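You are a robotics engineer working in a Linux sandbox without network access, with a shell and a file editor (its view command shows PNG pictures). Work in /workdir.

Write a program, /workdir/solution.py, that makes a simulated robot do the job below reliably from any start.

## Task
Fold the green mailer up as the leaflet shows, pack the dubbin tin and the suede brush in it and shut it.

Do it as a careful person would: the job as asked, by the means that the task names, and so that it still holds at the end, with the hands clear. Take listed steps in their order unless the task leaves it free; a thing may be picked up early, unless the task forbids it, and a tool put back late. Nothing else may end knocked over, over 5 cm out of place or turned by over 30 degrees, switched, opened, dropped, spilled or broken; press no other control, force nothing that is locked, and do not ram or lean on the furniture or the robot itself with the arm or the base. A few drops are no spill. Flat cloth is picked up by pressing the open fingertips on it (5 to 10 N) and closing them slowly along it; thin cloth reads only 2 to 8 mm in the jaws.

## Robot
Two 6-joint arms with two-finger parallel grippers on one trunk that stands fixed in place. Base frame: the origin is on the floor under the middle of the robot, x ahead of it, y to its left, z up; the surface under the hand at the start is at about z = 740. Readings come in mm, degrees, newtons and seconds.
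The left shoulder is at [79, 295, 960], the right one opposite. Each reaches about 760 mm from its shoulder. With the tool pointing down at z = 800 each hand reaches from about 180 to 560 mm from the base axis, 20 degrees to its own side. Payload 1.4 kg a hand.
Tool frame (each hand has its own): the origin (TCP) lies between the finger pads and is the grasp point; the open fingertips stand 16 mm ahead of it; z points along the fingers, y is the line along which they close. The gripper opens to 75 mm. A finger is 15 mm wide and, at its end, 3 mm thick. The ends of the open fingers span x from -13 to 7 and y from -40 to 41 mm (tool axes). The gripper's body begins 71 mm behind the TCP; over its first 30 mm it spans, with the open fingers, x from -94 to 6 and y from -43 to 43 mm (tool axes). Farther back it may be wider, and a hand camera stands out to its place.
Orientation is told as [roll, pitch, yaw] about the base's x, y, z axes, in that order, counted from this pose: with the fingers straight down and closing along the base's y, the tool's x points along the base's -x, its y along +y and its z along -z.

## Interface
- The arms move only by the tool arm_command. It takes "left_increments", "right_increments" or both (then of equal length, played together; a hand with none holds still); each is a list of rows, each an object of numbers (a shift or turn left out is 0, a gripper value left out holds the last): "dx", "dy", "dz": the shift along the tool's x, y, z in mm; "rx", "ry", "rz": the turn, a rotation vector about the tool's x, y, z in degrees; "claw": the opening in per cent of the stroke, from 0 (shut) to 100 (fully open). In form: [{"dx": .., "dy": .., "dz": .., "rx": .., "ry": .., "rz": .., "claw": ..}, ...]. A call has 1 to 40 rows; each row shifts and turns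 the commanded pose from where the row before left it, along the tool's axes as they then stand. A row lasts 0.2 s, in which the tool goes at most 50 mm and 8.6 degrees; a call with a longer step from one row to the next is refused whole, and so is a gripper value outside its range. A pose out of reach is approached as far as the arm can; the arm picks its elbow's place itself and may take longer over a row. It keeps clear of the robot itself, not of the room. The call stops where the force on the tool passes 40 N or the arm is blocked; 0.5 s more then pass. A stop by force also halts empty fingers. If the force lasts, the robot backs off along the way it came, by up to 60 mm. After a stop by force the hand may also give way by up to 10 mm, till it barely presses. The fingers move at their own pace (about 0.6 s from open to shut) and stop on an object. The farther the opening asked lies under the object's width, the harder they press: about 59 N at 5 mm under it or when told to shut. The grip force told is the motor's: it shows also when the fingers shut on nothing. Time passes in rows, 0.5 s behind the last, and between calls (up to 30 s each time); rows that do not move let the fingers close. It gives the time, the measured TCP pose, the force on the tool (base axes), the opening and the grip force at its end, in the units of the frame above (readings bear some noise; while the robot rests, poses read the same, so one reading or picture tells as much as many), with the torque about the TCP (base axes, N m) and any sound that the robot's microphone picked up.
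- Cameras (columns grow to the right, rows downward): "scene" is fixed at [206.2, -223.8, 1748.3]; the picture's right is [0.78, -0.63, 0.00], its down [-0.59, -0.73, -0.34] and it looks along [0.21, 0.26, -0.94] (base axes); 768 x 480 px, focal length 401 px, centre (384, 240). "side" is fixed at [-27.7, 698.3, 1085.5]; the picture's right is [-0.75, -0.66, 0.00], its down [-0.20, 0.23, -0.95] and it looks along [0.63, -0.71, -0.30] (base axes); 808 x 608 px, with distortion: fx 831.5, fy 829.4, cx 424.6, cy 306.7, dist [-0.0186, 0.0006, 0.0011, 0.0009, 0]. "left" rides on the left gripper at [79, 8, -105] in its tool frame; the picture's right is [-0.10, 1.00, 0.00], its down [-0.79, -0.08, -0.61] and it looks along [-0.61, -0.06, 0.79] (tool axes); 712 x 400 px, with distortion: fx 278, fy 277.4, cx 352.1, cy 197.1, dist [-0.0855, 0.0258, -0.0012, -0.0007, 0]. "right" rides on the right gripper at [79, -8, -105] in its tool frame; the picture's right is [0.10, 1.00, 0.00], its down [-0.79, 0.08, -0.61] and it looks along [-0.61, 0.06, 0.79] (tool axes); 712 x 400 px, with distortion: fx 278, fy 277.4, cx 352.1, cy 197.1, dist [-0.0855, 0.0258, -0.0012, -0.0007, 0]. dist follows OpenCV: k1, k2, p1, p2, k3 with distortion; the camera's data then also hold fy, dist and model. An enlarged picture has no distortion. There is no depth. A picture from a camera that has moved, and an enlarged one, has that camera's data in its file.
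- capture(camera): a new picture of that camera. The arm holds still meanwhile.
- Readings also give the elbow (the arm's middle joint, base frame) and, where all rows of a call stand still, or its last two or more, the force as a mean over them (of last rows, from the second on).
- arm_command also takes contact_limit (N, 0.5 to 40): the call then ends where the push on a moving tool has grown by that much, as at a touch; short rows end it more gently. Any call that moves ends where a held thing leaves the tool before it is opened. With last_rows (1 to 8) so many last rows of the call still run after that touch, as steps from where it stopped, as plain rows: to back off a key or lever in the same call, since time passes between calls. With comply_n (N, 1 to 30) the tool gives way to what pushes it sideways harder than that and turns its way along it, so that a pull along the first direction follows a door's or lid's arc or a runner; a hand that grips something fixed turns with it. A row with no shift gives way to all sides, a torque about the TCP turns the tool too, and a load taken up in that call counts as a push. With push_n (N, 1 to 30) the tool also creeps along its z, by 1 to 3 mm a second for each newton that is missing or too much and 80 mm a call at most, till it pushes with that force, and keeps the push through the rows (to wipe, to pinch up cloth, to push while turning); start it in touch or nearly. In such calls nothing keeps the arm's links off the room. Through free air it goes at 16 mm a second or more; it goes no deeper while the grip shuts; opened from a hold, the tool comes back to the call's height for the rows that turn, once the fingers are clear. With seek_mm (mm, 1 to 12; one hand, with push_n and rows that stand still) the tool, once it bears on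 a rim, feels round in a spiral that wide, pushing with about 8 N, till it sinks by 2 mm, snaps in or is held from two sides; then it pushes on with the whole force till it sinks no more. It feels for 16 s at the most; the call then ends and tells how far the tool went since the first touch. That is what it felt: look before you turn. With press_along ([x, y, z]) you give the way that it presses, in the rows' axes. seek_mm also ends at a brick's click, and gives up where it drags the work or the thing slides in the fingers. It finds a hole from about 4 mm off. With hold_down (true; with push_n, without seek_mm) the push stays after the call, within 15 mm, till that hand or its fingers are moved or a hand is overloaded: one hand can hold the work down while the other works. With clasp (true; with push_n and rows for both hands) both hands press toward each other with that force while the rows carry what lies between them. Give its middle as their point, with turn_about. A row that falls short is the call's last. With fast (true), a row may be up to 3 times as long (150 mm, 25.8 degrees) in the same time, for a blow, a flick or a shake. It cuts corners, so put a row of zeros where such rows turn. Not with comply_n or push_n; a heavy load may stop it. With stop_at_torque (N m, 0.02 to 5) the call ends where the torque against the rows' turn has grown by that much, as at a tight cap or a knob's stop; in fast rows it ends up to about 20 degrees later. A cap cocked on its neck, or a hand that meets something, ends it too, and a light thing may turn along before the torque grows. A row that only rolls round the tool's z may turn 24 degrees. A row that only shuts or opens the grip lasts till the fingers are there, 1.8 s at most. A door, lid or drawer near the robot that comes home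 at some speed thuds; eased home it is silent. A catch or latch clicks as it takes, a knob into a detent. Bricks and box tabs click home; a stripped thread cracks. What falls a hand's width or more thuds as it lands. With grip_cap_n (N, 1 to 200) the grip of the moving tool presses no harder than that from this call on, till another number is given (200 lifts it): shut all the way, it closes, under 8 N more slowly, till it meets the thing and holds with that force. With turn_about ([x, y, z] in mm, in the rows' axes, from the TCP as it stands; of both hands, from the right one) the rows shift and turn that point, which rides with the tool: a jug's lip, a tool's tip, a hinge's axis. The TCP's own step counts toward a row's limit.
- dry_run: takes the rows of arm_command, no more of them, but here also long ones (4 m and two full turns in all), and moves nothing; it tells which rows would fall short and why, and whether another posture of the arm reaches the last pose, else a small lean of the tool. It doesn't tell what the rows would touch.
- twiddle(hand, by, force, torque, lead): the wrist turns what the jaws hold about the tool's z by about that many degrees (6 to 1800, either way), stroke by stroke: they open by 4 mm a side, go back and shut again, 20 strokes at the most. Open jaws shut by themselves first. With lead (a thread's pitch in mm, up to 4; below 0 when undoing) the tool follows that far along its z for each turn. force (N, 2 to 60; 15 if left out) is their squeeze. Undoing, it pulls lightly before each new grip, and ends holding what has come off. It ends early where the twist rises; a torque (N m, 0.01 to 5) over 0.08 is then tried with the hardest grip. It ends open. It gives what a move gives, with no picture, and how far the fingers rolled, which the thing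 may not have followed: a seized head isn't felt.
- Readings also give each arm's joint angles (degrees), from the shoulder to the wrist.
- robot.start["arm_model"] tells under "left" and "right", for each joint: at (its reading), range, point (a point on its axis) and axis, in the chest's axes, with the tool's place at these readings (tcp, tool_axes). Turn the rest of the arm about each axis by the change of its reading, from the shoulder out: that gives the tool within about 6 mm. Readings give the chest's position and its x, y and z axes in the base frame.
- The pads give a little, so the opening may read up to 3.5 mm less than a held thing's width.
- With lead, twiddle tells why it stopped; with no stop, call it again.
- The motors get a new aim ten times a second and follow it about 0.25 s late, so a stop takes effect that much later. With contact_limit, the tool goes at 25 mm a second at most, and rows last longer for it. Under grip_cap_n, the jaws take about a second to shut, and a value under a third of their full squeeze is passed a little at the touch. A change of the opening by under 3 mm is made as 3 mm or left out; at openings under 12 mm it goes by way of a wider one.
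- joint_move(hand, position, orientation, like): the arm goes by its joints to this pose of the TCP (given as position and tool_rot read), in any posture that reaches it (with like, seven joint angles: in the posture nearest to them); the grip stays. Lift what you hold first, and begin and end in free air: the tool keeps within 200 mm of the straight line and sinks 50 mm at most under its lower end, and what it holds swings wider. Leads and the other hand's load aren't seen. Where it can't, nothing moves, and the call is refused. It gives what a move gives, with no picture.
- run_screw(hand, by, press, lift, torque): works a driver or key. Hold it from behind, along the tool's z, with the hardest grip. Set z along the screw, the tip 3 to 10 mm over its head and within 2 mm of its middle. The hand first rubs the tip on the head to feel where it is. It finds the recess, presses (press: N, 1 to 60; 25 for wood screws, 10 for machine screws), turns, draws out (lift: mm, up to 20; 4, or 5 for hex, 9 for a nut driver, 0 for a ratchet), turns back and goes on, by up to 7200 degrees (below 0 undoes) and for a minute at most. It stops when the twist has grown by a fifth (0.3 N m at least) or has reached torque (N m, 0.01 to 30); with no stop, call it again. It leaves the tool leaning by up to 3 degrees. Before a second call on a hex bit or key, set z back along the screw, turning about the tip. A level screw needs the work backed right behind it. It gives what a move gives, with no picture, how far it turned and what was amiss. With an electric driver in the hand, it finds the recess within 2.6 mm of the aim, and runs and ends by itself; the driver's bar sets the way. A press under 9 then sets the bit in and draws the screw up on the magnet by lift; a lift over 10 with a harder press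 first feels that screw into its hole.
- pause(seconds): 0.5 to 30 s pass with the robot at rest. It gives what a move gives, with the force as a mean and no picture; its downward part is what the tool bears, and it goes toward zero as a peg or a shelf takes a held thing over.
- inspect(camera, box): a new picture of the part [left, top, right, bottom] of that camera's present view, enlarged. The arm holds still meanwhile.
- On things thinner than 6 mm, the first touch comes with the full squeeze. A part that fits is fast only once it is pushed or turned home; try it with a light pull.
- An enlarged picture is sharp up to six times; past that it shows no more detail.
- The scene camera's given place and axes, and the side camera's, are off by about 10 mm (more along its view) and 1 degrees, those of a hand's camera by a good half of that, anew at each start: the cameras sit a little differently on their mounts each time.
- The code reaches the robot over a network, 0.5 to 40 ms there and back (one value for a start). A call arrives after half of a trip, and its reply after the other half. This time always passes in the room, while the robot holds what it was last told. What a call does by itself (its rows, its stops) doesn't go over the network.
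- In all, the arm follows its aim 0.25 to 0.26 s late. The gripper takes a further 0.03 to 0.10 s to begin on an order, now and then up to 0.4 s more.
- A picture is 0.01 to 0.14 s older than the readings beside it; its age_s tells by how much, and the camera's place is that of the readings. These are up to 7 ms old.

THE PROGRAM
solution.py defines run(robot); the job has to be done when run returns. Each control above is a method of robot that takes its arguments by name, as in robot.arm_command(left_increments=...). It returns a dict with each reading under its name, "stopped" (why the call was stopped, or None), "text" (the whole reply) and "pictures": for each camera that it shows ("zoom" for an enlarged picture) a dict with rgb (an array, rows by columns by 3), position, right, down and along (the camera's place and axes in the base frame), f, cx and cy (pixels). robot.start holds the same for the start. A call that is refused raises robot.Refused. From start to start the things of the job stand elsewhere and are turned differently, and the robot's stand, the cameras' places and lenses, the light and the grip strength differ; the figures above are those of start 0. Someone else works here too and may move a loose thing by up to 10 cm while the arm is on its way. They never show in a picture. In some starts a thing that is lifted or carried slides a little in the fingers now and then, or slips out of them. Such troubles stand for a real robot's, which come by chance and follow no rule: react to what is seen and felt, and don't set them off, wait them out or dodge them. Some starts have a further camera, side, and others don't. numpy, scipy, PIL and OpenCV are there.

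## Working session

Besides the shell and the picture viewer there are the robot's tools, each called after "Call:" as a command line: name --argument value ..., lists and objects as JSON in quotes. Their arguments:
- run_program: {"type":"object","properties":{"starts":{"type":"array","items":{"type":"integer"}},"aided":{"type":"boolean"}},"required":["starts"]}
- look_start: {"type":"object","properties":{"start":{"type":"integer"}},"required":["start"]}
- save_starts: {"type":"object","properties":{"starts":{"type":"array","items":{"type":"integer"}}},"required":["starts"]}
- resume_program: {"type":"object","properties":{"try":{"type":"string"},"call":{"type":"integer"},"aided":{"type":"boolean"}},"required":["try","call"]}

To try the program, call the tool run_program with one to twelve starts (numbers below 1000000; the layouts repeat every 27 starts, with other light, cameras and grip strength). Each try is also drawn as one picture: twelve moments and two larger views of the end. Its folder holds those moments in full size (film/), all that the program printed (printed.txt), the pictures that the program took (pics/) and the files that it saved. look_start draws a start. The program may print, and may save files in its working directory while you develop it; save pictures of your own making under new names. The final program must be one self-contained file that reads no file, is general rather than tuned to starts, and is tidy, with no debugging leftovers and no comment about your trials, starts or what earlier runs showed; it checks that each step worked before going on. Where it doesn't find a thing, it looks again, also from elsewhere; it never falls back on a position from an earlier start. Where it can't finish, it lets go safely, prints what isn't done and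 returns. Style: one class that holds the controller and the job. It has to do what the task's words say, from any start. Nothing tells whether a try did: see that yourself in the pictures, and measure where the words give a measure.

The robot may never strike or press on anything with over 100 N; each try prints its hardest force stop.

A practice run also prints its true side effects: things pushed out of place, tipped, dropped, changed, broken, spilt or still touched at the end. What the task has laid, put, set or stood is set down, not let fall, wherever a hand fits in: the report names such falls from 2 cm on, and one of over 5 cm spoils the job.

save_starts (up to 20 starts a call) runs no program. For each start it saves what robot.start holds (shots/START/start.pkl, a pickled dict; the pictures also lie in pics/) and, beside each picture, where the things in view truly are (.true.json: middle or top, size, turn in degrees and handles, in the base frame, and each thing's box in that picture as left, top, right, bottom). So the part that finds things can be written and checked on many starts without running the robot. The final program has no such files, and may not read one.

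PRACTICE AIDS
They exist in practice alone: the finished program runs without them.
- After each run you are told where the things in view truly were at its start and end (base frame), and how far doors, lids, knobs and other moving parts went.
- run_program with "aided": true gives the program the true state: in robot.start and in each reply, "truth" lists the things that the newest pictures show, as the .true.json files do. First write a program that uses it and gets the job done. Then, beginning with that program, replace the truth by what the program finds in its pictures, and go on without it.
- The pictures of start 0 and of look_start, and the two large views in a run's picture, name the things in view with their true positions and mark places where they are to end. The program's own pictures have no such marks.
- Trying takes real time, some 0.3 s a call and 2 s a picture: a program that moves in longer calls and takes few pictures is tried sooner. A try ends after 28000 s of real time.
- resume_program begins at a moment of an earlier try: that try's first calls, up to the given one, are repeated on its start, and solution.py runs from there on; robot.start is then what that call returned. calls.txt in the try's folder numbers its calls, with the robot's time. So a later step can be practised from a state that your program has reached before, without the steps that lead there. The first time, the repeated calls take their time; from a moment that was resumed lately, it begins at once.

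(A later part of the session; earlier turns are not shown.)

```bash
cd /workdir && cat lib1.py | tail -n +331; echo ------; cat e5.py
```

```text
    d.mv(h,[W(17,64),W(32,62)],step=10,tag='up')
    d.mv(h,[W(50,61),W(65,60)],wl(s,45),step=10,tag='up')
    d.mv(h,[W(80,59),W(96,58)],step=10,tag='up'); d.snap(h); d.wait(6)
    d.mv(h,[P([130,0,66]),P([165,0,80])],tag='rel'); jaws(d,h,62)
def wall3(d,s,z):
    h,o,P,L=side(s); d.pt[h]=TIP; R=wl(s,3)
    def go(x,z,op,tag,**k): d.mv(h,P([x,0,z]),R,op,step=6,tag=tag,**k)
    d.free(h,P([160,0,80]),R)
    go(112,76,62,'a'); go(94,62,62,'b'); go(88,46,62,'c'); d.snap(h)
    go(87,36,50,'d'); d.snap(h); go(86,24,38,'e'); go(85,15,26,'f'); d.snap(h)
    d.mv(h,P([85,0,15]),op=0,n=6,grip_cap_n=25,tag='pinch'); d.snap(h); d.wait(2,h)
    jaws(d,h,30); d.mv(h,d.aim(h)+[0,0,70],tag='up'); d.snap(h)
def wall1(d,s):
    h,o,P,L=side(s); R=wl(s,8); d.finger(h,R,75,(s,0,0))
    d.free(h,[P([198,0,120]),P([198,0,50])],R,75); d.snap(h,save=False); d.setM()
    z=d.touch(h,s*198,0,R,75); pre=15
    d.mv(h,[P([198,0,z-1]),P([189.8-pre,0,z-1])],[R,wl(s,12)],step=5,tag='load')
    d.mv(h,[P([174,0,z+12]),P([169,0,z+25]),P([160,0,z+36]),P([148,0,z+43])],step=6,tag='lift')
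    d.mv(h,[P([180,0,45]),P([215,0,50])],tag='off'); jaws(d,h,0); return z
def wall2(d,s,z):
    h,o,P,L=side(s); d.pt[h]=TIP
    d.free(h,[P([215,0,40])],wl(s,52),0); z=d.touch(h,s*205,0)
    W=lambda a,r:P([88.2+r*np.cos(np.radians(a)),0,z+1+r*np.sin(np.radians(a))])
    d.mv(h,[P([200,0,z+1]),P([160,0,z+1]),P([152,0,z+9])],step=10,tag='in')
    d.mv(h,[P([138,0,z+19])],step=6,tag='pre')
    d.mv(h,[P([120,0,z+23])],step=6,tag='pre'); d.wait(3)
    d.mv(h,[P([150,0,z+18]),P([165,0,z+10])],step=10,tag='back')
    d.mv(h,[W(6,66),W(17,64),W(32,63)],step=10,tag='up')
    d.mv(h,[W(50,63),W(65,62)],wl(s,45),step=10,tag='up')
    d.mv(h,[W(80,60),W(96,58)],step=10,tag='up'); d.snap(h); d.wait(6)
    d.mv(h,[P([130,0,66]),P([165,0,80])],tag='rel'); jaws(d,h,62)
def wall1(d,s):
    h,o,P,L=side(s); R=wl(s,8); d.finger(h,R,75,(s,0,0))
    d.free(h,[P([198,0,120]),P([198,0,50])],R,75); d.snap(h,save=False); d.setM()
    z=d.touch(h,s*198,0,R,75); pre=15
    d.mv(h,[P([198,0,z-1]),P([189.8-pre,0,z-1])],[R,wl(s,12)],step=5,tag='load')
    d.mv(h,[P([174,0,z+12]),P([169,0,z+25]),P([160,0,z+36]),P([148,0,z+42])],step=6,tag='lift')
    d.mv(h,[P([132,0,z+42])],step=6,tag='pre')
    d.mv(h,[P([122,0,z+38]),P([108,0,z+33])],step=6,tag='pre'); d.wait(3)
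    d.mv(h,[P([180,0,45]),P([205,0,50])],tag='off'); jaws(d,h,0); return z
def wall2(d,s,z):
    h,o,P,L=side(s); d.pt[h]=TIP
    d.free(h,[P([205,0,40]),P([190,0,12])],wl(s,52),0)
    W=lambda a,r:P([88.2+r*np.cos(np.radians(a)),0,z+1+r*np.sin(np.radians(a))])
    d.mv(h,[W(4,80),W(5,64)],step=10,tag='in')
    d.mv(h,[W(17,62),W(32,61)],step=10,tag='up')
    d.mv(h,[W(50,60),W(65,60)],wl(s,45),step=10,tag='up')
    d.mv(h,[W(80,59),W(96,58)],step=10,tag='up'); d.snap(h); d.wait(6)
    d.mv(h,[P([130,0,66]),P([185,0,80])],tag='rel'); jaws(d,h,62)
def wall3(d,s,z):
    h,o,P,L=side(s); d.pt[h]=TIP; R=wl(s,3)
    def go(x,z,op,tag,**k): d.mv(h,P([x,0,z]),R,op,step=6,tag=tag,**k)
    d.free(h,P([180,0,76]),R)
    go(112,74,62,'a'); go(94,62,62,'b'); go(88,46,62,'c'); d.snap(h)
    go(87,36,50,'d'); d.snap(h); go(86,26,38,'e'); go(85,19,26,'f'); d.snap(h)
    d.mv(h,P([85,0,18]),op=0,n=6,grip_cap_n=25,tag='pinch'); d.snap(h); d.wait(2,h)
    jaws(d,h,30); d.mv(h,d.aim(h)+[0,0,70],tag='up'); d.snap(h)
def wall2(d,s,z):
    h,o,P,L=side(s); d.pt[h]=TIP; e=lambda a:np.array([np.cos(np.radians(a)),0,np.sin(np.radians(a))])
    W=lambda a,b,r=20:P(np.array([88.2,0,z])+49.1*e(a)+r*e(b))
    jaws(d,h,44); d.free(h,[W(0,76,85),W(0,76,55)],wl(s,14)); d.mv(h,W(0,76),tag='down')
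    d.mv(h,W(0,76),op=0,n=6,grip_cap_n=10,tag='grip')
    for A in (((15,80),(30,88)),((45,96),(60,104)),((75,112),(90,118))):
        d.mv(h,[W(a,b) for a,b in A],[wl(s,90-b) for a,b in A],step=8,tag='up')
    d.snap(h); d.wait(6); jaws(d,h,30)
    d.mv(h,[W(80,110,45),W(70,100,80)],wl(s,0),tag='rel'); jaws(d,h,62); d.mv(h,P([180,0,120]))
def wall2(d,s,z):
    h,o,P,L=side(s); d.pt[h]=TIP; e=lambda a:np.array([np.cos(np.radians(a)),0,np.sin(np.radians(a))])
    W=lambda a,b,r=20:P(np.array([88.2,0,z])+49.1*e(a)+r*e(b))
    jaws(d,h,44); d.free(h,[W(0,76,85),W(0,76,55)],wl(s,14)); d.mv(h,W(0,76),tag='down')
    d.mv(h,W(0,76),op=0,n=6,grip_cap_n=10,tag='grip')
    for A in (((15,78),(30,82)),((45,86),(60,90),(76,94))):
        d.mv(h,[W(a,b) for a,b in A],[wl(s,90-b) for a,b in A],step=8,tag='up')
    d.wait(5); jaws(d,h,30)
    d.mv(h,[W(70,94,45),W(60,90,70)],wl(s,0),tag='rel'); d.mv(h,P([180,0,100]),wl(s,20),48)
def wall3(d,s,z):
    h,o,P,L=side(s)
    def go(x,z,t,op,tag,**k):
        R=wl(s,t); d.finger(h,R,op,(s,0,0)); d.mv(h,P([x,0,z]),R,op,step=8,tag=tag,**k)
    go(195,60,38,48,'pre'); go(185,38,38,48,'pre'); go(118,38,38,48,'a'); go(87,38,38,48,'b'); d.snap(h)
    go(89,31,22,44,'c'); go(91,28,9,38,'d'); d.snap(h); go(91,22,2,28,'e'); d.snap(h)
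    d.pt[h]=TIP; d.mv(h,P([85,0,19]),op=0,n=6,grip_cap_n=25,tag='pinch'); d.snap(h); d.wait(2,h)
    jaws(d,h,30); d.mv(h,d.aim(h)+[0,0,70],tag='up'); d.snap(h)
def ears(d,s):
    h,o,P,L=side(s); d.pt[h]=TIP; U=L(-15,58,-105); jaws(d,h,0)
    d.free(h,[P([170,-70,110]),P([130,-92,60]),P([118,-90,17])],U); d.snap(h,save=False); d.setM()
    d.mv(h,[P([116,-48,16]),P([104,-30,17])],step=10,tag='f1')
    d.mv(h,[P([84,-27,20])],step=10,tag='f2')
    d.mv(h,P([54,-36,21]),step=10,tag='f3'); d.wait(6)
    d.mv(h,[P([90,-25,19]),P([135,-15,25])],step=20,tag='frel')
    d.free(h,[P([165,0,25]),P([170,100,20]),P([116,96,17])],L(-32,58,-122))
    d.mv(h,[P([114,52,16]),P([104,32,17])],step=10,tag='b1')
    d.mv(h,[P([84,28,20])],step=10,tag='b2')
    d.mv(h,P([55,35,21]),step=10,tag='b3'); d.wait(6)
    d.mv(h,[P([90,25,19]),P([135,10,30]),P([170,0,60])],step=20,tag='brel')
def nudge(d,s):
    h,o,P,L=side(s); d.pt[h]=TIP; jaws(d,h,0)
    d.free(h,[P([190,0,110]),P([190,95,60]),P([130,95,30]),P([68,85,28])],L(0,58,-90))
    d.mv(h,P([68,52,28]),step=6,tag='nB'); d.wait(2); d.mv(h,P([68,80,28]),step=3,tag='nB')
    d.mv(h,[P([130,95,30]),P([190,95,60]),P([190,0,110]),P([150,-95,90])],step=40)
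    d.free(h,[P([80,-90,50]),P([55,-85,30])],L(-60,45,-120))
    d.mv(h,P([55,-52,30]),step=6,tag='nF'); d.wait(2); d.mv(h,P([55,-80,30]),step=3,tag='nF')
    d.mv(h,[P([80,-90,100]),P([180,-20,110])])
def pin(d,s):
    h,o,P,L=side(s); jaws(d,h,0); d.pt[h]=TIP
    d.free(h,[P([110,-10,130]),P([45,0,90])],L(-10,28,0)); hold(d,h,*P([42,0,0])[:2],L(-10,28,0),20)
def unpin(d,s):
    h,o,P,L=side(s); lift_off(d,h,80); d.free(h,P([190,-20,130]),L(-10,28,-45))
def wall3(d,s,z):
    h,o,P,L=side(s)
    def go(x,z,t,op,tag,**k):
        R=wl(s,t); d.finger(h,R,op,(s,0,0)); d.mv(h,P([x,0,z]),R,op,step=8,tag=tag,**k)
    jaws(d,h,48); d.quiet=True; go(195,90,38,48,'pre'); go(195,60,38,48,'pre'); go(185,38,38,48,'pre'); d.quiet=False; go(118,38,38,48,'a'); go(87,38,38,48,'b')
    go(94,31,22,44,'c'); go(95,28,9,38,'d'); d.snap(h); go(93,22,2,28,'e'); d.snap(h)
    d.pt[h]=TIP; d.mv(h,P([85,0,19]),op=0,n=6,grip_cap_n=25,tag='pinch'); d.snap(h); d.wait(2,h)
    jaws(d,h,30); d.mv(h,d.aim(h)+[0,0,70],tag='up'); d.snap(h)
def pin(d,s,x=42):
    h,o,P,L=side(s); jaws(d,h,0); d.pt[h]=TIP
    d.free(h,[P([110,-10,150]),P([x+25,0,110]),P([x+8,0,60])],L(-10,26,0)); hold(d,h,*P([x,0,0])[:2],L(-10,26,0),20)
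def unpin(d,s):
    h,o,P,L=side(s); q=d.quiet; d.quiet=True; t=d.tip(h); d.mv(h,d.aim(h)+[0,0,100]+P([10,0,0]),n=5,tag='liftoff'); d.cmd[h]=d.pose(h); d.quiet=q; d.free(h,P([190,-20,130]),L(-10,28,-45))
def wall3(d,s,z):
    h,o,P,L=side(s)
    def go(x,z,t,op,tag,**k):
        R=wl(s,t); d.finger(h,R,op,(s,0,0)); d.mv(h,P([x,0,z]),R,op,step=8,tag=tag,**k)
    jaws(d,h,48); d.quiet=True; go(195,90,38,48,'pre'); go(195,60,38,48,'pre'); go(185,38,38,48,'pre'); d.quiet=False; go(118,38,38,48,'a'); go(87,38,38,48,'b')
    go(94,31,22,44,'c'); go(96,26,9,38,'d'); d.snap(h); go(96,16,2,28,'e'); go(95,9,0,22,'f'); d.snap(h)
    d.pt[h]=TIP; d.mv(h,P([85,0,10]),op=0,n=6,grip_cap_n=30,tag='pinch')
    jaws(d,h,22); d.mv(h,P([85,0,30]),n=3,tag='up'); d.mv(h,d.aim(h),op=0,n=6,grip_cap_n=18,tag='soft')
    for i in range(6):
        d.mv(h,d.aim(h)+[0,0,-4],n=1,tag='down')
        if 'heard' in d.last: break
    jaws(d,h,26); d.mv(h,P([85,0,90]),tag='up'); d.snap(h)
def pack(d,h,name,az,op,x,y,zg):
    t=d.T[name]; R=wl(1,0,33); d.pt[h]=TIP
    d.Mc=np.array(t['centre'][:2]+[740.]); d.MR=Rz(az+90); jaws(d,h,75)
    d.free(h,[[0,-20,120],[0,4,50]],R); d.mv(h,[0,4,zg],step=10,tag='down'); d.mv(h,d.aim(h),op=0,n=6,grip_cap_n=20,tag='grip')
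    d.mv(h,[0,4,70],tag='lift'); d.setM(); s=1 if h=='right' else -1; d.mv(h,[s*250,d.aim(h)[1],80]); d.free(h,[s*250,-20,100],R); d.free(h,[[s*120,y-20,100],[x,y-10,100],[x,y+4,85]],R); d.snap(h); d.setM(); print(d.T[name])
    d.mv(h,[x,y+4,40],step=10,tag='in'); d.mv(h,[x,y+4,0],step=4,contact_limit=4,tag='set')
    jaws(d,h,op); d.mv(h,[[x,y,50],[x,y-30,130]],tag='up'); d.snap(h); print(d.MR.T@(np.array(d.T[name]['centre'])-d.Mc),d.T[name]['yaw'])
    s=1 if h=='right' else -1; d.free(h,[s*190,-30,140])
def wing(d,s):
    h,o,P,L=side(s); d.pt[h]=d.pt[o]=TIP; jaws(d,o,28); jaws(d,h,0)
    d.free(o,[P([-120,-40,120]),P([-85,-20,65])],wl(-s,0,35)); d.mv(o,P([-85,-20,30]),step=10); d.mv(o,d.aim(o),op=0,n=6,grip_cap_n=20,tag='grip')
    d.mv(o,d.aim(o)+[0,0,-3],n=2,tag='hold')
    d.free(h,[P([190,0,110]),P([170,95,95]),P([104,88,90])],L(-32,58,-122)); d.snap(h,save=False); d.setM()
    for p in ((102,46,88),(94,30,88),(76,31,89),(62,40,90),(50,52,90)): d.mv(h,P(p),step=10,tag='w')
    d.snap(h); d.wait(6,h); d.mv(h,[P([76,20,90]),P([120,10,95]),P([190,-20,120])],step=20,tag='rel')
    jaws(d,o,28); d.mv(o,[P([-85,-25,70]),P([-130,-50,110]),P([-190,-30,130])],tag='up')
def ridge(th): return np.array([0,53.5-103.5*np.cos(np.radians(th)),50.6+103.5*np.sin(np.radians(th))])
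def tuckpt(th,t,r,out=0):
    a=np.radians(th-t); return ridge(th)+r*np.array([0,-np.cos(a),np.sin(a)])+out*np.array([0,np.sin(a),np.cos(a)])
def tuck1(d,h='right'):
    R=lambda t:lean(-90,t,0)@turn([0,-8,0]); X=np.array([10,0,0]); d.pt[h]=TIP; jaws(d,h,60)
    d.free(h,[[100,-20,200],X+tuckpt(94,26,60)+[0,12,0]],R(24)); d.snap(h); d.setM()
    d.mv(h,X+tuckpt(94,26,16)+[0,5,0],step=10,tag='over'); d.mv(h,X+tuckpt(94,26,16),op=0,n=6,grip_cap_n=20,tag='grip')
    for W in (((97,40),(100,60)),((102,80),(104,98))):
        d.mv(h,[X+tuckpt(a,t,16)-[0,0,3] for a,t in W],[R(90-a+t) for a,t in W],step=10,tag='bend')
    d.snap(h); d.wait(6,h)
    for W in (((90,82),(75,67)),((60,52),),((42,32),)):
        d.mv(h,[X+tuckpt(a,t,16)-[0,0,3] for a,t in W],[R(90-a+t) for a,t in W],step=10,tag='lower')
    d.snap(h); d.wait(5,h); d.mv(h,X+tuckpt(58,48,16),R(80),tag='back'); jaws(d,h,40); d.mv(h,d.aim(h)+[0,-50,10],tag='off'); d.look('side',(0,0,70),120)
def TR(s,t): return lean(-90,t,0 if s>0 else 180)@turn([0,-25,0])
def griplid(d,s,th):
    h,o,P,L=side(s); d.pt[h]=TIP; jaws(d,h,60); g=tuckpt(th,th-80,12)
    d.free(h,[P([150,-20,200]),g+P([20,-6,45])],TR(s,10)); d.snap(h)
    d.mv(h,g,step=10,tag='over'); d.mv(h,g,op=0,n=6,grip_cap_n=50,tag='grip'); d.mv(h,g,n=4,push_n=5,press_along=down(d,h),hold_down=True,tag='press')
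def droplid(d,s):
    h,o,P,L=side(s); jaws(d,h,50); d.mv(h,d.aim(h)+P([25,-6,50]),n=3,tag='up'); d.cmd[h]=d.pose(h); d.free(h,[P([150,-20,200]),P([200,-20,150])],L(-32,40,-90))
def wing(d,s):
    h,o,P,L=side(s); d.pt[h]=TIP; jaws(d,h,0)
    d.free(h,[P([190,0,120]),P([170,95,115]),P([104,88,116])],L(-32,58,-122))
    for p in ((104,45,118),(100,28,118),(86,20,118),(62,26,118),(46,42,118),(42,56,118)): d.mv(h,P(p),step=10,tag='w')
    d.snap(h); d.wait(6,h); d.mv(h,[P([70,15,118]),P([120,5,118]),P([190,-20,130])],step=20,tag='rel')
def tuck1(d,s):
    h,o,P,L=side(s)
    for a,t in ((92,30),(94,50),(96,70),(98,88)):
        R=TR(s,90-a+t); d.mv(h,tuckpt(a,t,12),R,step=10,tag='bend',push_n=6,press_along=[float(v) for v in TR(s,80-a+t).T@[0,0,-1.]])
    d.snap(h); d.wait(6,h); d.mv(h,tuckpt(88,55,12),TR(s,57),tag='back'); jaws(d,h,40); d.mv(h,d.aim(h)+[15,-40,25],tag='off'); d.cmd[h]=d.pose(h); d.look('side',(0,0,90),130)
def clampwing(d,s,th):
    h,o,P,L=side(s); d.pt[h]=TIP; jaws(d,h,50); y=53.5-57*np.cos(np.radians(th))
    d.free(h,[P([200,-20,130]),P([170,y,130]),P([135,y,122])],L(0,60,0)); d.mv(h,P([88,y,108]),step=10,tag='wing'); d.mv(h,d.aim(h),op=0,n=6,grip_cap_n=40,tag='clamp')
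def unclamp(d,s):
    h,o,P,L=side(s); jaws(d,h,30); d.mv(h,d.aim(h)+P([60,0,20]),tag='unclamp')
def tuck2(d,s,th):
    h,o,P,L=side(s); d.pt[h]=TIP; jaws(d,h,60); X=P([15,0,0]); g=X+tuckpt(th,th-85,12)
    d.free(h,[P([150,-20,200]),g+P([20,-6,45])],TR(s,10)); d.snap(h)
    d.mv(h,g,step=10,tag='over'); d.mv(h,g,op=0,n=6,grip_cap_n=40,tag='grip')
    for t in (30,50,70,92):
        d.mv(h,X+tuckpt(th+t/30,t,12),TR(s,90-th-t/30+t),step=10,tag=f'bend{t}')
    d.look('side',(0,30,100),130); d.wait(6,h); d.mv(h,X+tuckpt(th,54,12),TR(s,90-th+54),tag='back')
def wing(d,s):
    h,o,P,L=side(s); d.pt[h]=TIP; jaws(d,h,0)
    d.free(h,[P([170,95,115]),P([104,88,116])],L(-32,58,-122))
    for p in ((104,45,115),(100,28,115),(86,20,115),(62,26,115),(46,42,115)): d.mv(h,P(p),step=10,tag='w')
    d.look('side',(0,30,100),130); d.wait(6,h); d.mv(h,[P([70,15,115]),P([120,5,118]),P([190,-20,130])],step=20,tag='rel')
def relook(d): d.snap('scene',save=False); d.setM()
def griptuck(d,s,th,t):
    h,o,P,L=side(s); d.pt[h]=TIP; jaws(d,h,44); X=P([15,0,0]); g=X+tuckpt(th,t,12); R=TR(s,90-th+t)
    d.free(h,[P([150,-40,200]),g-R[:,2]*55],R)
    d.mv(h,g,step=10,tag='over'); d.mv(h,g,op=0,n=6,grip_cap_n=40,tag='grip')
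def droptuck(d,s):
    h,o,P,L=side(s); jaws(d,h,36); d.mv(h,d.aim(h)-(d.MR.T@d.cmd[h][1])[:,2]*55,tag='off'); d.free(h,[P([150,-40,200]),P([200,-30,150])],L(-32,40,-90))
def griplid(d,s,th):
    h,o,P,L=side(s); d.pt[h]=TIP; jaws(d,h,60); g=ridge(th); R=TR(s,10); up=unit(ridge(82)-ridge(82)*[1,0,0]-[0,53.5,50.6])
    d.free(h,[P([150,-20,200]),g+P([25,-8,58])],R)
    d.mv(h,[g+P([4,-3,10]),ridge(84)-up*16],step=10,tag='over'); d.mv(h,ridge(82)-up*16,op=0,n=6,grip_cap_n=50,tag='grip')
def droplid(d,s):
    h,o,P,L=side(s); jaws(d,h,44); d.mv(h,d.aim(h)+P([32,-10,72]),tag='up'); d.free(h,[P([150,-20,200]),P([200,-20,150])],L(-32,40,-90))
def wing(d,s):
    h,o,P,L=side(s); d.pt[h]=TIP; jaws(d,h,0); dy=np.array([0,-9,0])
    d.free(h,[P([170,95,115]),P([104,82,116])],L(-32,58,-122))
    for p in ((104,45,115),(100,26,115),(86,20,115),(62,26,115),(46,42,115)): d.mv(h,P(p)+dy,step=10,tag='w')
    d.wait(6,h); d.mv(h,[P([70,8,115]),P([120,0,118]),P([190,-20,130])],step=20,tag='rel')
def backstop(d,s):
    h,o,P,L=side(s); d.pt[h]=TIP; jaws(d,h,0)
    d.free(h,[P([190,60,120]),P([150,100,70]),P([5,85,36])],L(30,58,-60)); d.mv(h,P([0,60,36]),step=8,tag='stop')
def bendtuck(d,s):
    h,o,P,L=side(s); jaws(d,h,16); d.mv(h,tuckpt(84,0,13),tag='rise'); d.mv(h,d.aim(h),op=0,n=6,grip_cap_n=40,tag='grip')
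    for t in (30,50,70,85):
        th=84+t/8; d.mv(h,tuckpt(th,t,13),TR(s,90-th+t),step=10,tag=f'bend{t}')
    d.wait(6,h); d.mv(h,tuckpt(84,48,13),TR(s,54),tag='back'); jaws(d,h,36); d.mv(h,d.aim(h)-(d.MR.T@d.cmd[h][1])[:,2]*55,tag='off')
def steer(d,h,pts,R=None,ref=None,tol=3,lim=22,tries=3,tag='steer',step=10):
    "follow pts, making up for the give of the arm"
    off=d.aim(h)-d.tip(h); r0=d.tip(ref) if ref else 0
    for i,p in enumerate(pts):
        for k in range(tries):
            goal=np.array(p,float)+((d.tip(ref)-r0)*[1,1,0] if ref else 0); q=d.quiet; d.quiet=True
            d.mv(h,goal+off,R[i] if isinstance(R,list) else R,step=step); d.quiet=q
            e=np.array(p,float)+((d.tip(ref)-r0)*[1,1,0] if ref else 0)-d.tip(h)
            z=(d.MR.T@d.cmd[h][1])[:,2]; off=off+.9*e; a=np.clip(off@z,-5,5); off=off-z*(off@z); off=off*min(1,lim/np.linalg.norm(off))+z*a
            if np.linalg.norm(e)<tol: break
        d.report(h,f'{tag}{k}')
def griplid(d,s,th):
    h,o,P,L=side(s); d.pt[h]=TIP; jaws(d,h,60); g=ridge(th); R=TR(s,10); up=unit(ridge(84)-[0,53.5,50.6])
    d.free(h,[P([150,-20,200]),g+P([25,-8,58])],R)
    d.mv(h,[g+P([4,-3,10]),ridge(86)-up*16],step=10,tag='over'); steer(d,h,[ridge(85)-up*16],tol=2)
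    d.mv(h,d.aim(h),op=0,n=6,grip_cap_n=50,tag='grip'); d.mv(h,d.aim(h)+d.give(h,[0,0,-5]),n=2,tag='press')
def wing(d,s):
    h,o,P,L=side(s); d.pt[h]=TIP; jaws(d,h,0); y=53.5-64*np.sin(np.radians(d.A['lid']+d.A['B']-90))
    d.free(h,[P([170,95,115]),P([106,82,116])],L(-32,58,-122))
    W=lambda a,r:P([76.8+r*np.cos(np.radians(a))+4*np.sin(np.radians(a)),y-r*np.sin(np.radians(a))+4*np.cos(np.radians(a)),115])
    steer(d,h,[W(a,27) for a in (20,50,80,110,140,155)],ref=o,tag='w',tries=2)
    d.wait(6,h); d.mv(h,[P([70,8,115]),P([120,0,118]),P([190,-20,130])],step=20,tag='rel')
def swing(d,h,x,y,yaw):
    c=d.MR.T@(np.array([x,y,740.])-d.Mc); da=(yaw-d.m['yaw']+180)%360-180; n=int(abs(da)/6)+3; T=np.arange(1,n+1)/n
    g=d.tip(h)+[0,0,1]; R=d.MR.T@d.cmd[h][1]; d.mv(h,[c*t+Rz(da*t)@g for t in T],[Rz(da*t)@R for t in T],n=1,tag='turn'); relook(d)
def backstop(d):
    h='left'; d.pt[h]=TIP; jaws(d,h,0)
    d.free(h,[[-80,160,170],[0,130,70],[0,85,36]],lean(95,60,185)); d.mv(h,[0,58,36],step=8,tag='stop')
def TT(t): return lean(-90,t,180)@turn([0,-20,0])
def bendtuck(d,th):
    h='right'; d.pt[h]=TIP; jaws(d,h,50); d.free(h,[[0,-120,220],tuckpt(th,0,62)],TT(10)); d.mv(h,tuckpt(th,0,13),step=10); steer(d,h,[tuckpt(th,0,13)],tol=2)
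    d.mv(h,d.aim(h),op=0,n=6,grip_cap_n=40,tag='grip')
    for t in (30,55,80,94):
        a=th+(92-th)*t/94; d.mv(h,tuckpt(a,t,13),TT(90-a+t),step=10,tag=f'bend{t}')
    d.wait(6,h); d.mv(h,tuckpt(88,62,13),TT(64),tag='back'); jaws(d,h,30); d.mv(h,d.aim(h)-(d.MR.T@d.cmd[h][1])[:,2]*55,tag='off')
def close(d):
    h='right'; d.pt[h]=TIP; jaws(d,h,0); th=90-d.A['lid']; t=d.A['tuck']; R=TT
    d.free(h,[tuckpt(th,t,60,40),tuckpt(th,t,26,14)],R(14))
    W=((70,t+2),(54,t+12),(42,80),(34,96),(29,110),(24,115),(17,113))
    steer(d,h,[tuckpt(a,b,24,3) for a,b in W],[R(min(55,max(14,b-a+20))) for a,b in W],ref='left',tag='c',tries=2)
    d.look('side',(0,0,50),130)
    d.mv(h,d.tip(h)+[0,-14,4],tag='rel'); d.mv(h,[[0,-65,110],[0,-38,105]],R(25),tag='over')
    d.mv(h,[0,-38,30],step=5,contact_limit=10,tag='press'); d.mv(h,d.aim(h)+[0,0,-3],tag='more'); d.wait(5,h); d.mv(h,[0,-38,130],step=10,tag='up'); d.mv('left',[0,130,80]); d.wait(10,h); d.look('side',(0,0,50),130)
def close(d):
    h='right'; d.pt[h]=TIP; jaws(d,h,0); th=90-d.A['lid']; t=d.A['tuck']; R=TT
    d.free(h,[tuckpt(th,t,60,40),tuckpt(th,t,16,25)],R(14)); steer(d,h,[tuckpt(th,t,16,14)],tol=2)
    W=((th-3,t+3),(75,t+4),(64,t+7),(54,t+13),(42,82),(34,96),(29,110),(24,115),(17,113))
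    steer(d,h,[tuckpt(a,b,20,3) for a,b in W],[R(min(55,max(14,b-a+20))) for a,b in W],ref='left',tag='c',tries=2)
    d.look('scene',(0,0,50),130)
    d.mv(h,d.aim(h)+[0,-22,4],tag='rel'); d.mv(h,[[0,-65,110],[0,-30,105]],R(25),tag='over')
    d.mv(h,[0,-30,30],step=5,contact_limit=10,tag='press'); d.mv(h,d.aim(h)+[0,0,-3],tag='more'); d.wait(5,h); d.mv(h,[0,-38,130],step=10,tag='up'); d.mv('left',[0,160,80]); d.wait(10,h); d.look('scene',(0,0,50),130)
def griplid(d,s,th):
    h,o,P,L=side(s); d.pt[h]=TIP; jaws(d,h,60); g=ridge(th)+P([10,0,0]); R=TR(s,9); up=unit(ridge(84)-[0,53.5,50.6])
    d.free(h,[P([150,-20,200]),g+P([25,-8,58])],R)
    d.mv(h,[g+P([4,-3,10]),ridge(82)-up*16+P([10,0,0])],step=10,tag='over'); steer(d,h,[ridge(82)-up*16+P([10,0,0])],tol=3)
    d.mv(h,d.aim(h),op=0,n=6,grip_cap_n=50,tag='grip'); d.mv(h,d.aim(h)+d.give(h,[0,0,-5]),n=2,tag='press')
def wing(d,s):
    h,o,P,L=side(s); jaws(d,h,44); y=53.5-62*np.sin(np.radians(d.A['lid']+d.A['B']-90)); R=L(-5,68,-5); d.finger(h,R,44,(0,1,0))
    W=lambda x,dy:P([x,y+dy,112])
    d.free(h,[P([190,y+18,130]),W(140,18)],R); steer(d,h,[W(104,16)])
    steer(d,h,[W(103,-10),W(94,-22),W(78,-27)],ref=o,tag='a',tries=2); d.wait(2,h)
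    d.mv(h,[W(125,-20)],tag='out'); d.pt[h]=TIP; d.mv(h,W(125,2)); steer(d,h,[W(116,2),W(66,2)],ref=o,tag='b',tries=2)
    d.mv(h,d.aim(h)+P([-8,0,0]),op=26,n=3,tag='half'); d.mv(h,d.aim(h),op=0,n=6,grip_cap_n=12,tag='pinch')
    d.wait(6,h); jaws(d,h,40); d.mv(h,[W(130,0),P([200,0,130])],step=20,tag='rel')
def close(d):
    h='right'; op=30; jaws(d,h,op); th=180-d.A['lid']-d.A['B']; t=d.A['tuck']; R=TT; d.finger(h,R(30),op,(0,-1,0))
    d.free(h,[tuckpt(th,t,60,40),tuckpt(th,t,26,25)],R(max(14,t-th+25))); steer(d,h,[tuckpt(th,t,26,12)],tol=2)
    W=[(a,b) for a,b in ((82,t+3),(70,t+4),(57,t+6),(50,72),(45,88),(41,104),(36,117),(28,123),(20,120),(15,114)) if a<th]
    steer(d,h,[tuckpt(a,b,28,2) for a,b in W],[R(min(55,max(14,b-a+25))) for a,b in W],ref='left',tag='c',tries=2)
    d.look('scene',(0,0,50),130)
    d.mv(h,d.aim(h)+[0,-12,0],op=36,tag='rel')
    for i in range(8):
        d.mv(h,d.aim(h)+[0,-1,-4],tag='down')
    d.wait(5,h); d.mv(h,d.aim(h)+[0,-20,70],step=10,tag='up'); d.mv('left',[0,160,80]); d.wait(10,h); d.look('scene',(0,0,50),130)
def inside(d):
    for n in ('dubbin tin','suede brush'):
        if n in d.T: print(n,d.MR.T@(np.array(d.T[n]['centre'])-d.Mc),d.T[n]['yaw']-d.m['yaw'],d.T[n]['tilt'])
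def presslid(d):
    h='right'; d.pt[h]=TIP; d.free(h,[[0,-80,120],[0,-36,95]],TT(12),0)
    d.mv(h,[0,-36,30],step=5,contact_limit=8,tag='press')
    for i in range(3): d.mv(h,d.aim(h)+[0,0,-2],tag='more')
    d.wait(5,h); d.mv(h,[0,-38,130],step=10,tag='up'); d.wait(10,h); relook(d); inside(d); d.look('scene',(0,0,50),130)
------
def go(d):
    relook(d); inside(d); presslid(d)
```

```bash
cd /workdir; echo; for r in 032 047 053 055; do echo "== $r"; awk '/^def go\(d\)/{f=1} f' runs/${r}_start1/solution.py | grep -v '^STATE' | cut -c1-400 | tail -40; done
```

```text
== 032
def go(d):
    d.quiet=True; step1(d); d.quiet=False
    h='right'; d.snap(h,save=False); d.setM(); d.pt[h]=np.zeros(3); lid=d.A['lid']
    G=lambda F,B,lid,t=0,l3=24:(tuck_edge(B,lid,t,F,l3)+[20,0,0],turn([F+B+lid+t-90,0,0])@turn([0,25,0])@lean(0,0,0))
    p,R=G(0,0,lid,30-lid); p=G(0,0,lid)[0]+[0,0,5]
    d.free(h,[p-R[:,2]*70],R,60); d.mv(h,p,tag='onto'); d.mv(h,p,op=0,n=2,tag='grip',grip_cap_n=20); d.snap(h)
    for F in(15,30,45,55):
        d.mv(h,*G(F,5,30,-F*.3),tag=f'F{F}')
    for F in(35,15,-2):
        d.mv(h,*G(F,0,30,-F*.2),tag=f'F{F}')
    lift_off(d,'left',40); hold(d,'left',0,5,lean(-90,25,0),22)
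    for B in(15,30,50,70,85,95):
        d.mv(h,*G(0,B,32-B*.05,-B*.3),tag=f'B{B}')
    d.mv(h,*G(0,50,20,0),tag='back'); p,R=G(0,50,20,0)
    d.mv(h,p,op=50,n=2); d.mv(h,p-R[:,2]*60,tag='off'); d.snap(h)
== 047
def go(d):
    d.snap('right',save=False); d.setM(); lift_off(d,'left',70); h='left'; o='right'; R0=lean(0,0,0); U=lean(-90,50,0)
    d.free(h,[[25,-100,80],[25,-120,50]],U,0); z=d.touch(h,25,-115,U,0)
    d.free(o,[[0,60,200],[0,20,120]],lean(90,25,0),0); hold(d,o,0,20,lean(90,25,0),16); d.snap(h,save=False); d.setM()
    sweep(d,h,(25,-53.5),(0,-1),R0,[(0,55,50),(0,42,50),(15,39,50),(30,36,50),(50,35,48),(70,36,45),(90,37,42),(110,38,38),(130,39,33),(150,40,28),(165,41,28)],z)
    d.mv(h,d.aim(h),n=5,push_n=10,tag='push'); d.wait(8,h); b=d.aim(h)
    d.mv(h,[b+[0,-20,20],b+[0,-60,30],[0,-120,100]],tag='rel')
    lift_off(d,o,100); d.free(o,[[0,60,220],[0,230,220]]); U=lean(90,55,0); d.free(o,[[0,230,120],[0,170,40]],U)
    d.free(h,[[0,-40,120],[0,-18,70]],lean(-90,20,0)); hold(d,h,0,-18,lean(-90,20,0),16)
    d.snap(o,save=False); d.setM()
    sweep(d,o,(0,53.5),(0,1),R0,[(12,70,55),(22,42,55),(40,36,52),(55,35,48),(70,36,45),(90,37,42),(110,38,38),(130,39,33),(150,40,28),(165,41,28)],z)
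    d.mv(o,d.aim(o),n=8,push_n=16,tag='push'); d.wait(8,o); b=d.aim(o)
    d.mv(o,[b+[0,20,20],b+[0,70,25],[0,180,60]],lean(90,45,0),tag='rel')
    lift_off(d,'left',100); d.free('right',[[60,260,120],[120,330,200]],lean(90,10,0)); d.quiet=True
    carry(d,h,(0,-55,33),lean(-90,4,0),430,40,-135)
    d.free(h,[0,-80,170],lean(-90,4,-90)); d.free(h,[0,-80,150],lean(-90,4,180))
    carry(d,h,(0,-55,33),lean(-90,4,180),420,0,-90); d.quiet=False
    d.free('right',[250,0,200],lean(0,30,0))
    pin(d,-1); ears(d,1); unpin(d,-1); pin(d,1); ears(d,-1)
    z=wall1(d,-1); d.mv('left',[-175,0,90]); wall2(d,-1,z); nudge(d,-1); wall3(d,-1,z)
== 053
def go(d):
    s=1; h,o,P,L=side(s); d.snap(h,save=False); d.setM()
    def go(x,z,t,op,tag,**k):
        R=wl(s,t); d.finger(h,R,op,(s,0,0)); d.mv(h,P([x,0,z]),R,op,step=8,tag=tag,**k)
    go(96,26,9,40,'d'); go(96,16,2,36,'e'); go(95,9,0,34,'f'); d.snap(h)
    d.pt[h]=TIP; d.mv(h,P([85,0,12]),op=0,n=6,grip_cap_n=45,tag='pinch')
    d.mv(h,P([85,0,16]),n=3,tag='pull')
    jaws(d,h,16); d.mv(h,P([85,0,26]),n=3,tag='up'); d.mv(h,d.aim(h),op=0,n=6,grip_cap_n=18,tag='soft')
    for i in range(6):
        d.mv(h,d.aim(h)+[0,0,-4],n=1,tag='down')
        if 'heard' in d.last: break
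    jaws(d,h,26); d.mv(h,P([85,0,90]),tag='up'); d.snap(h); d.free(h,P([190,-20,130])); unpin(d,-1); d.look('side',(0,0,60),130)
== 055
def go(d):
    d.snap('scene',save=False); d.setM(); T=dict(d.T)
    pack(d,'right','suede brush',-90,44,36,0,11); d.T=T
    pack(d,'left','dubbin tin',180,64,-28,4,8)
    wing(d,1); wing(d,-1); tuck1(d)
```

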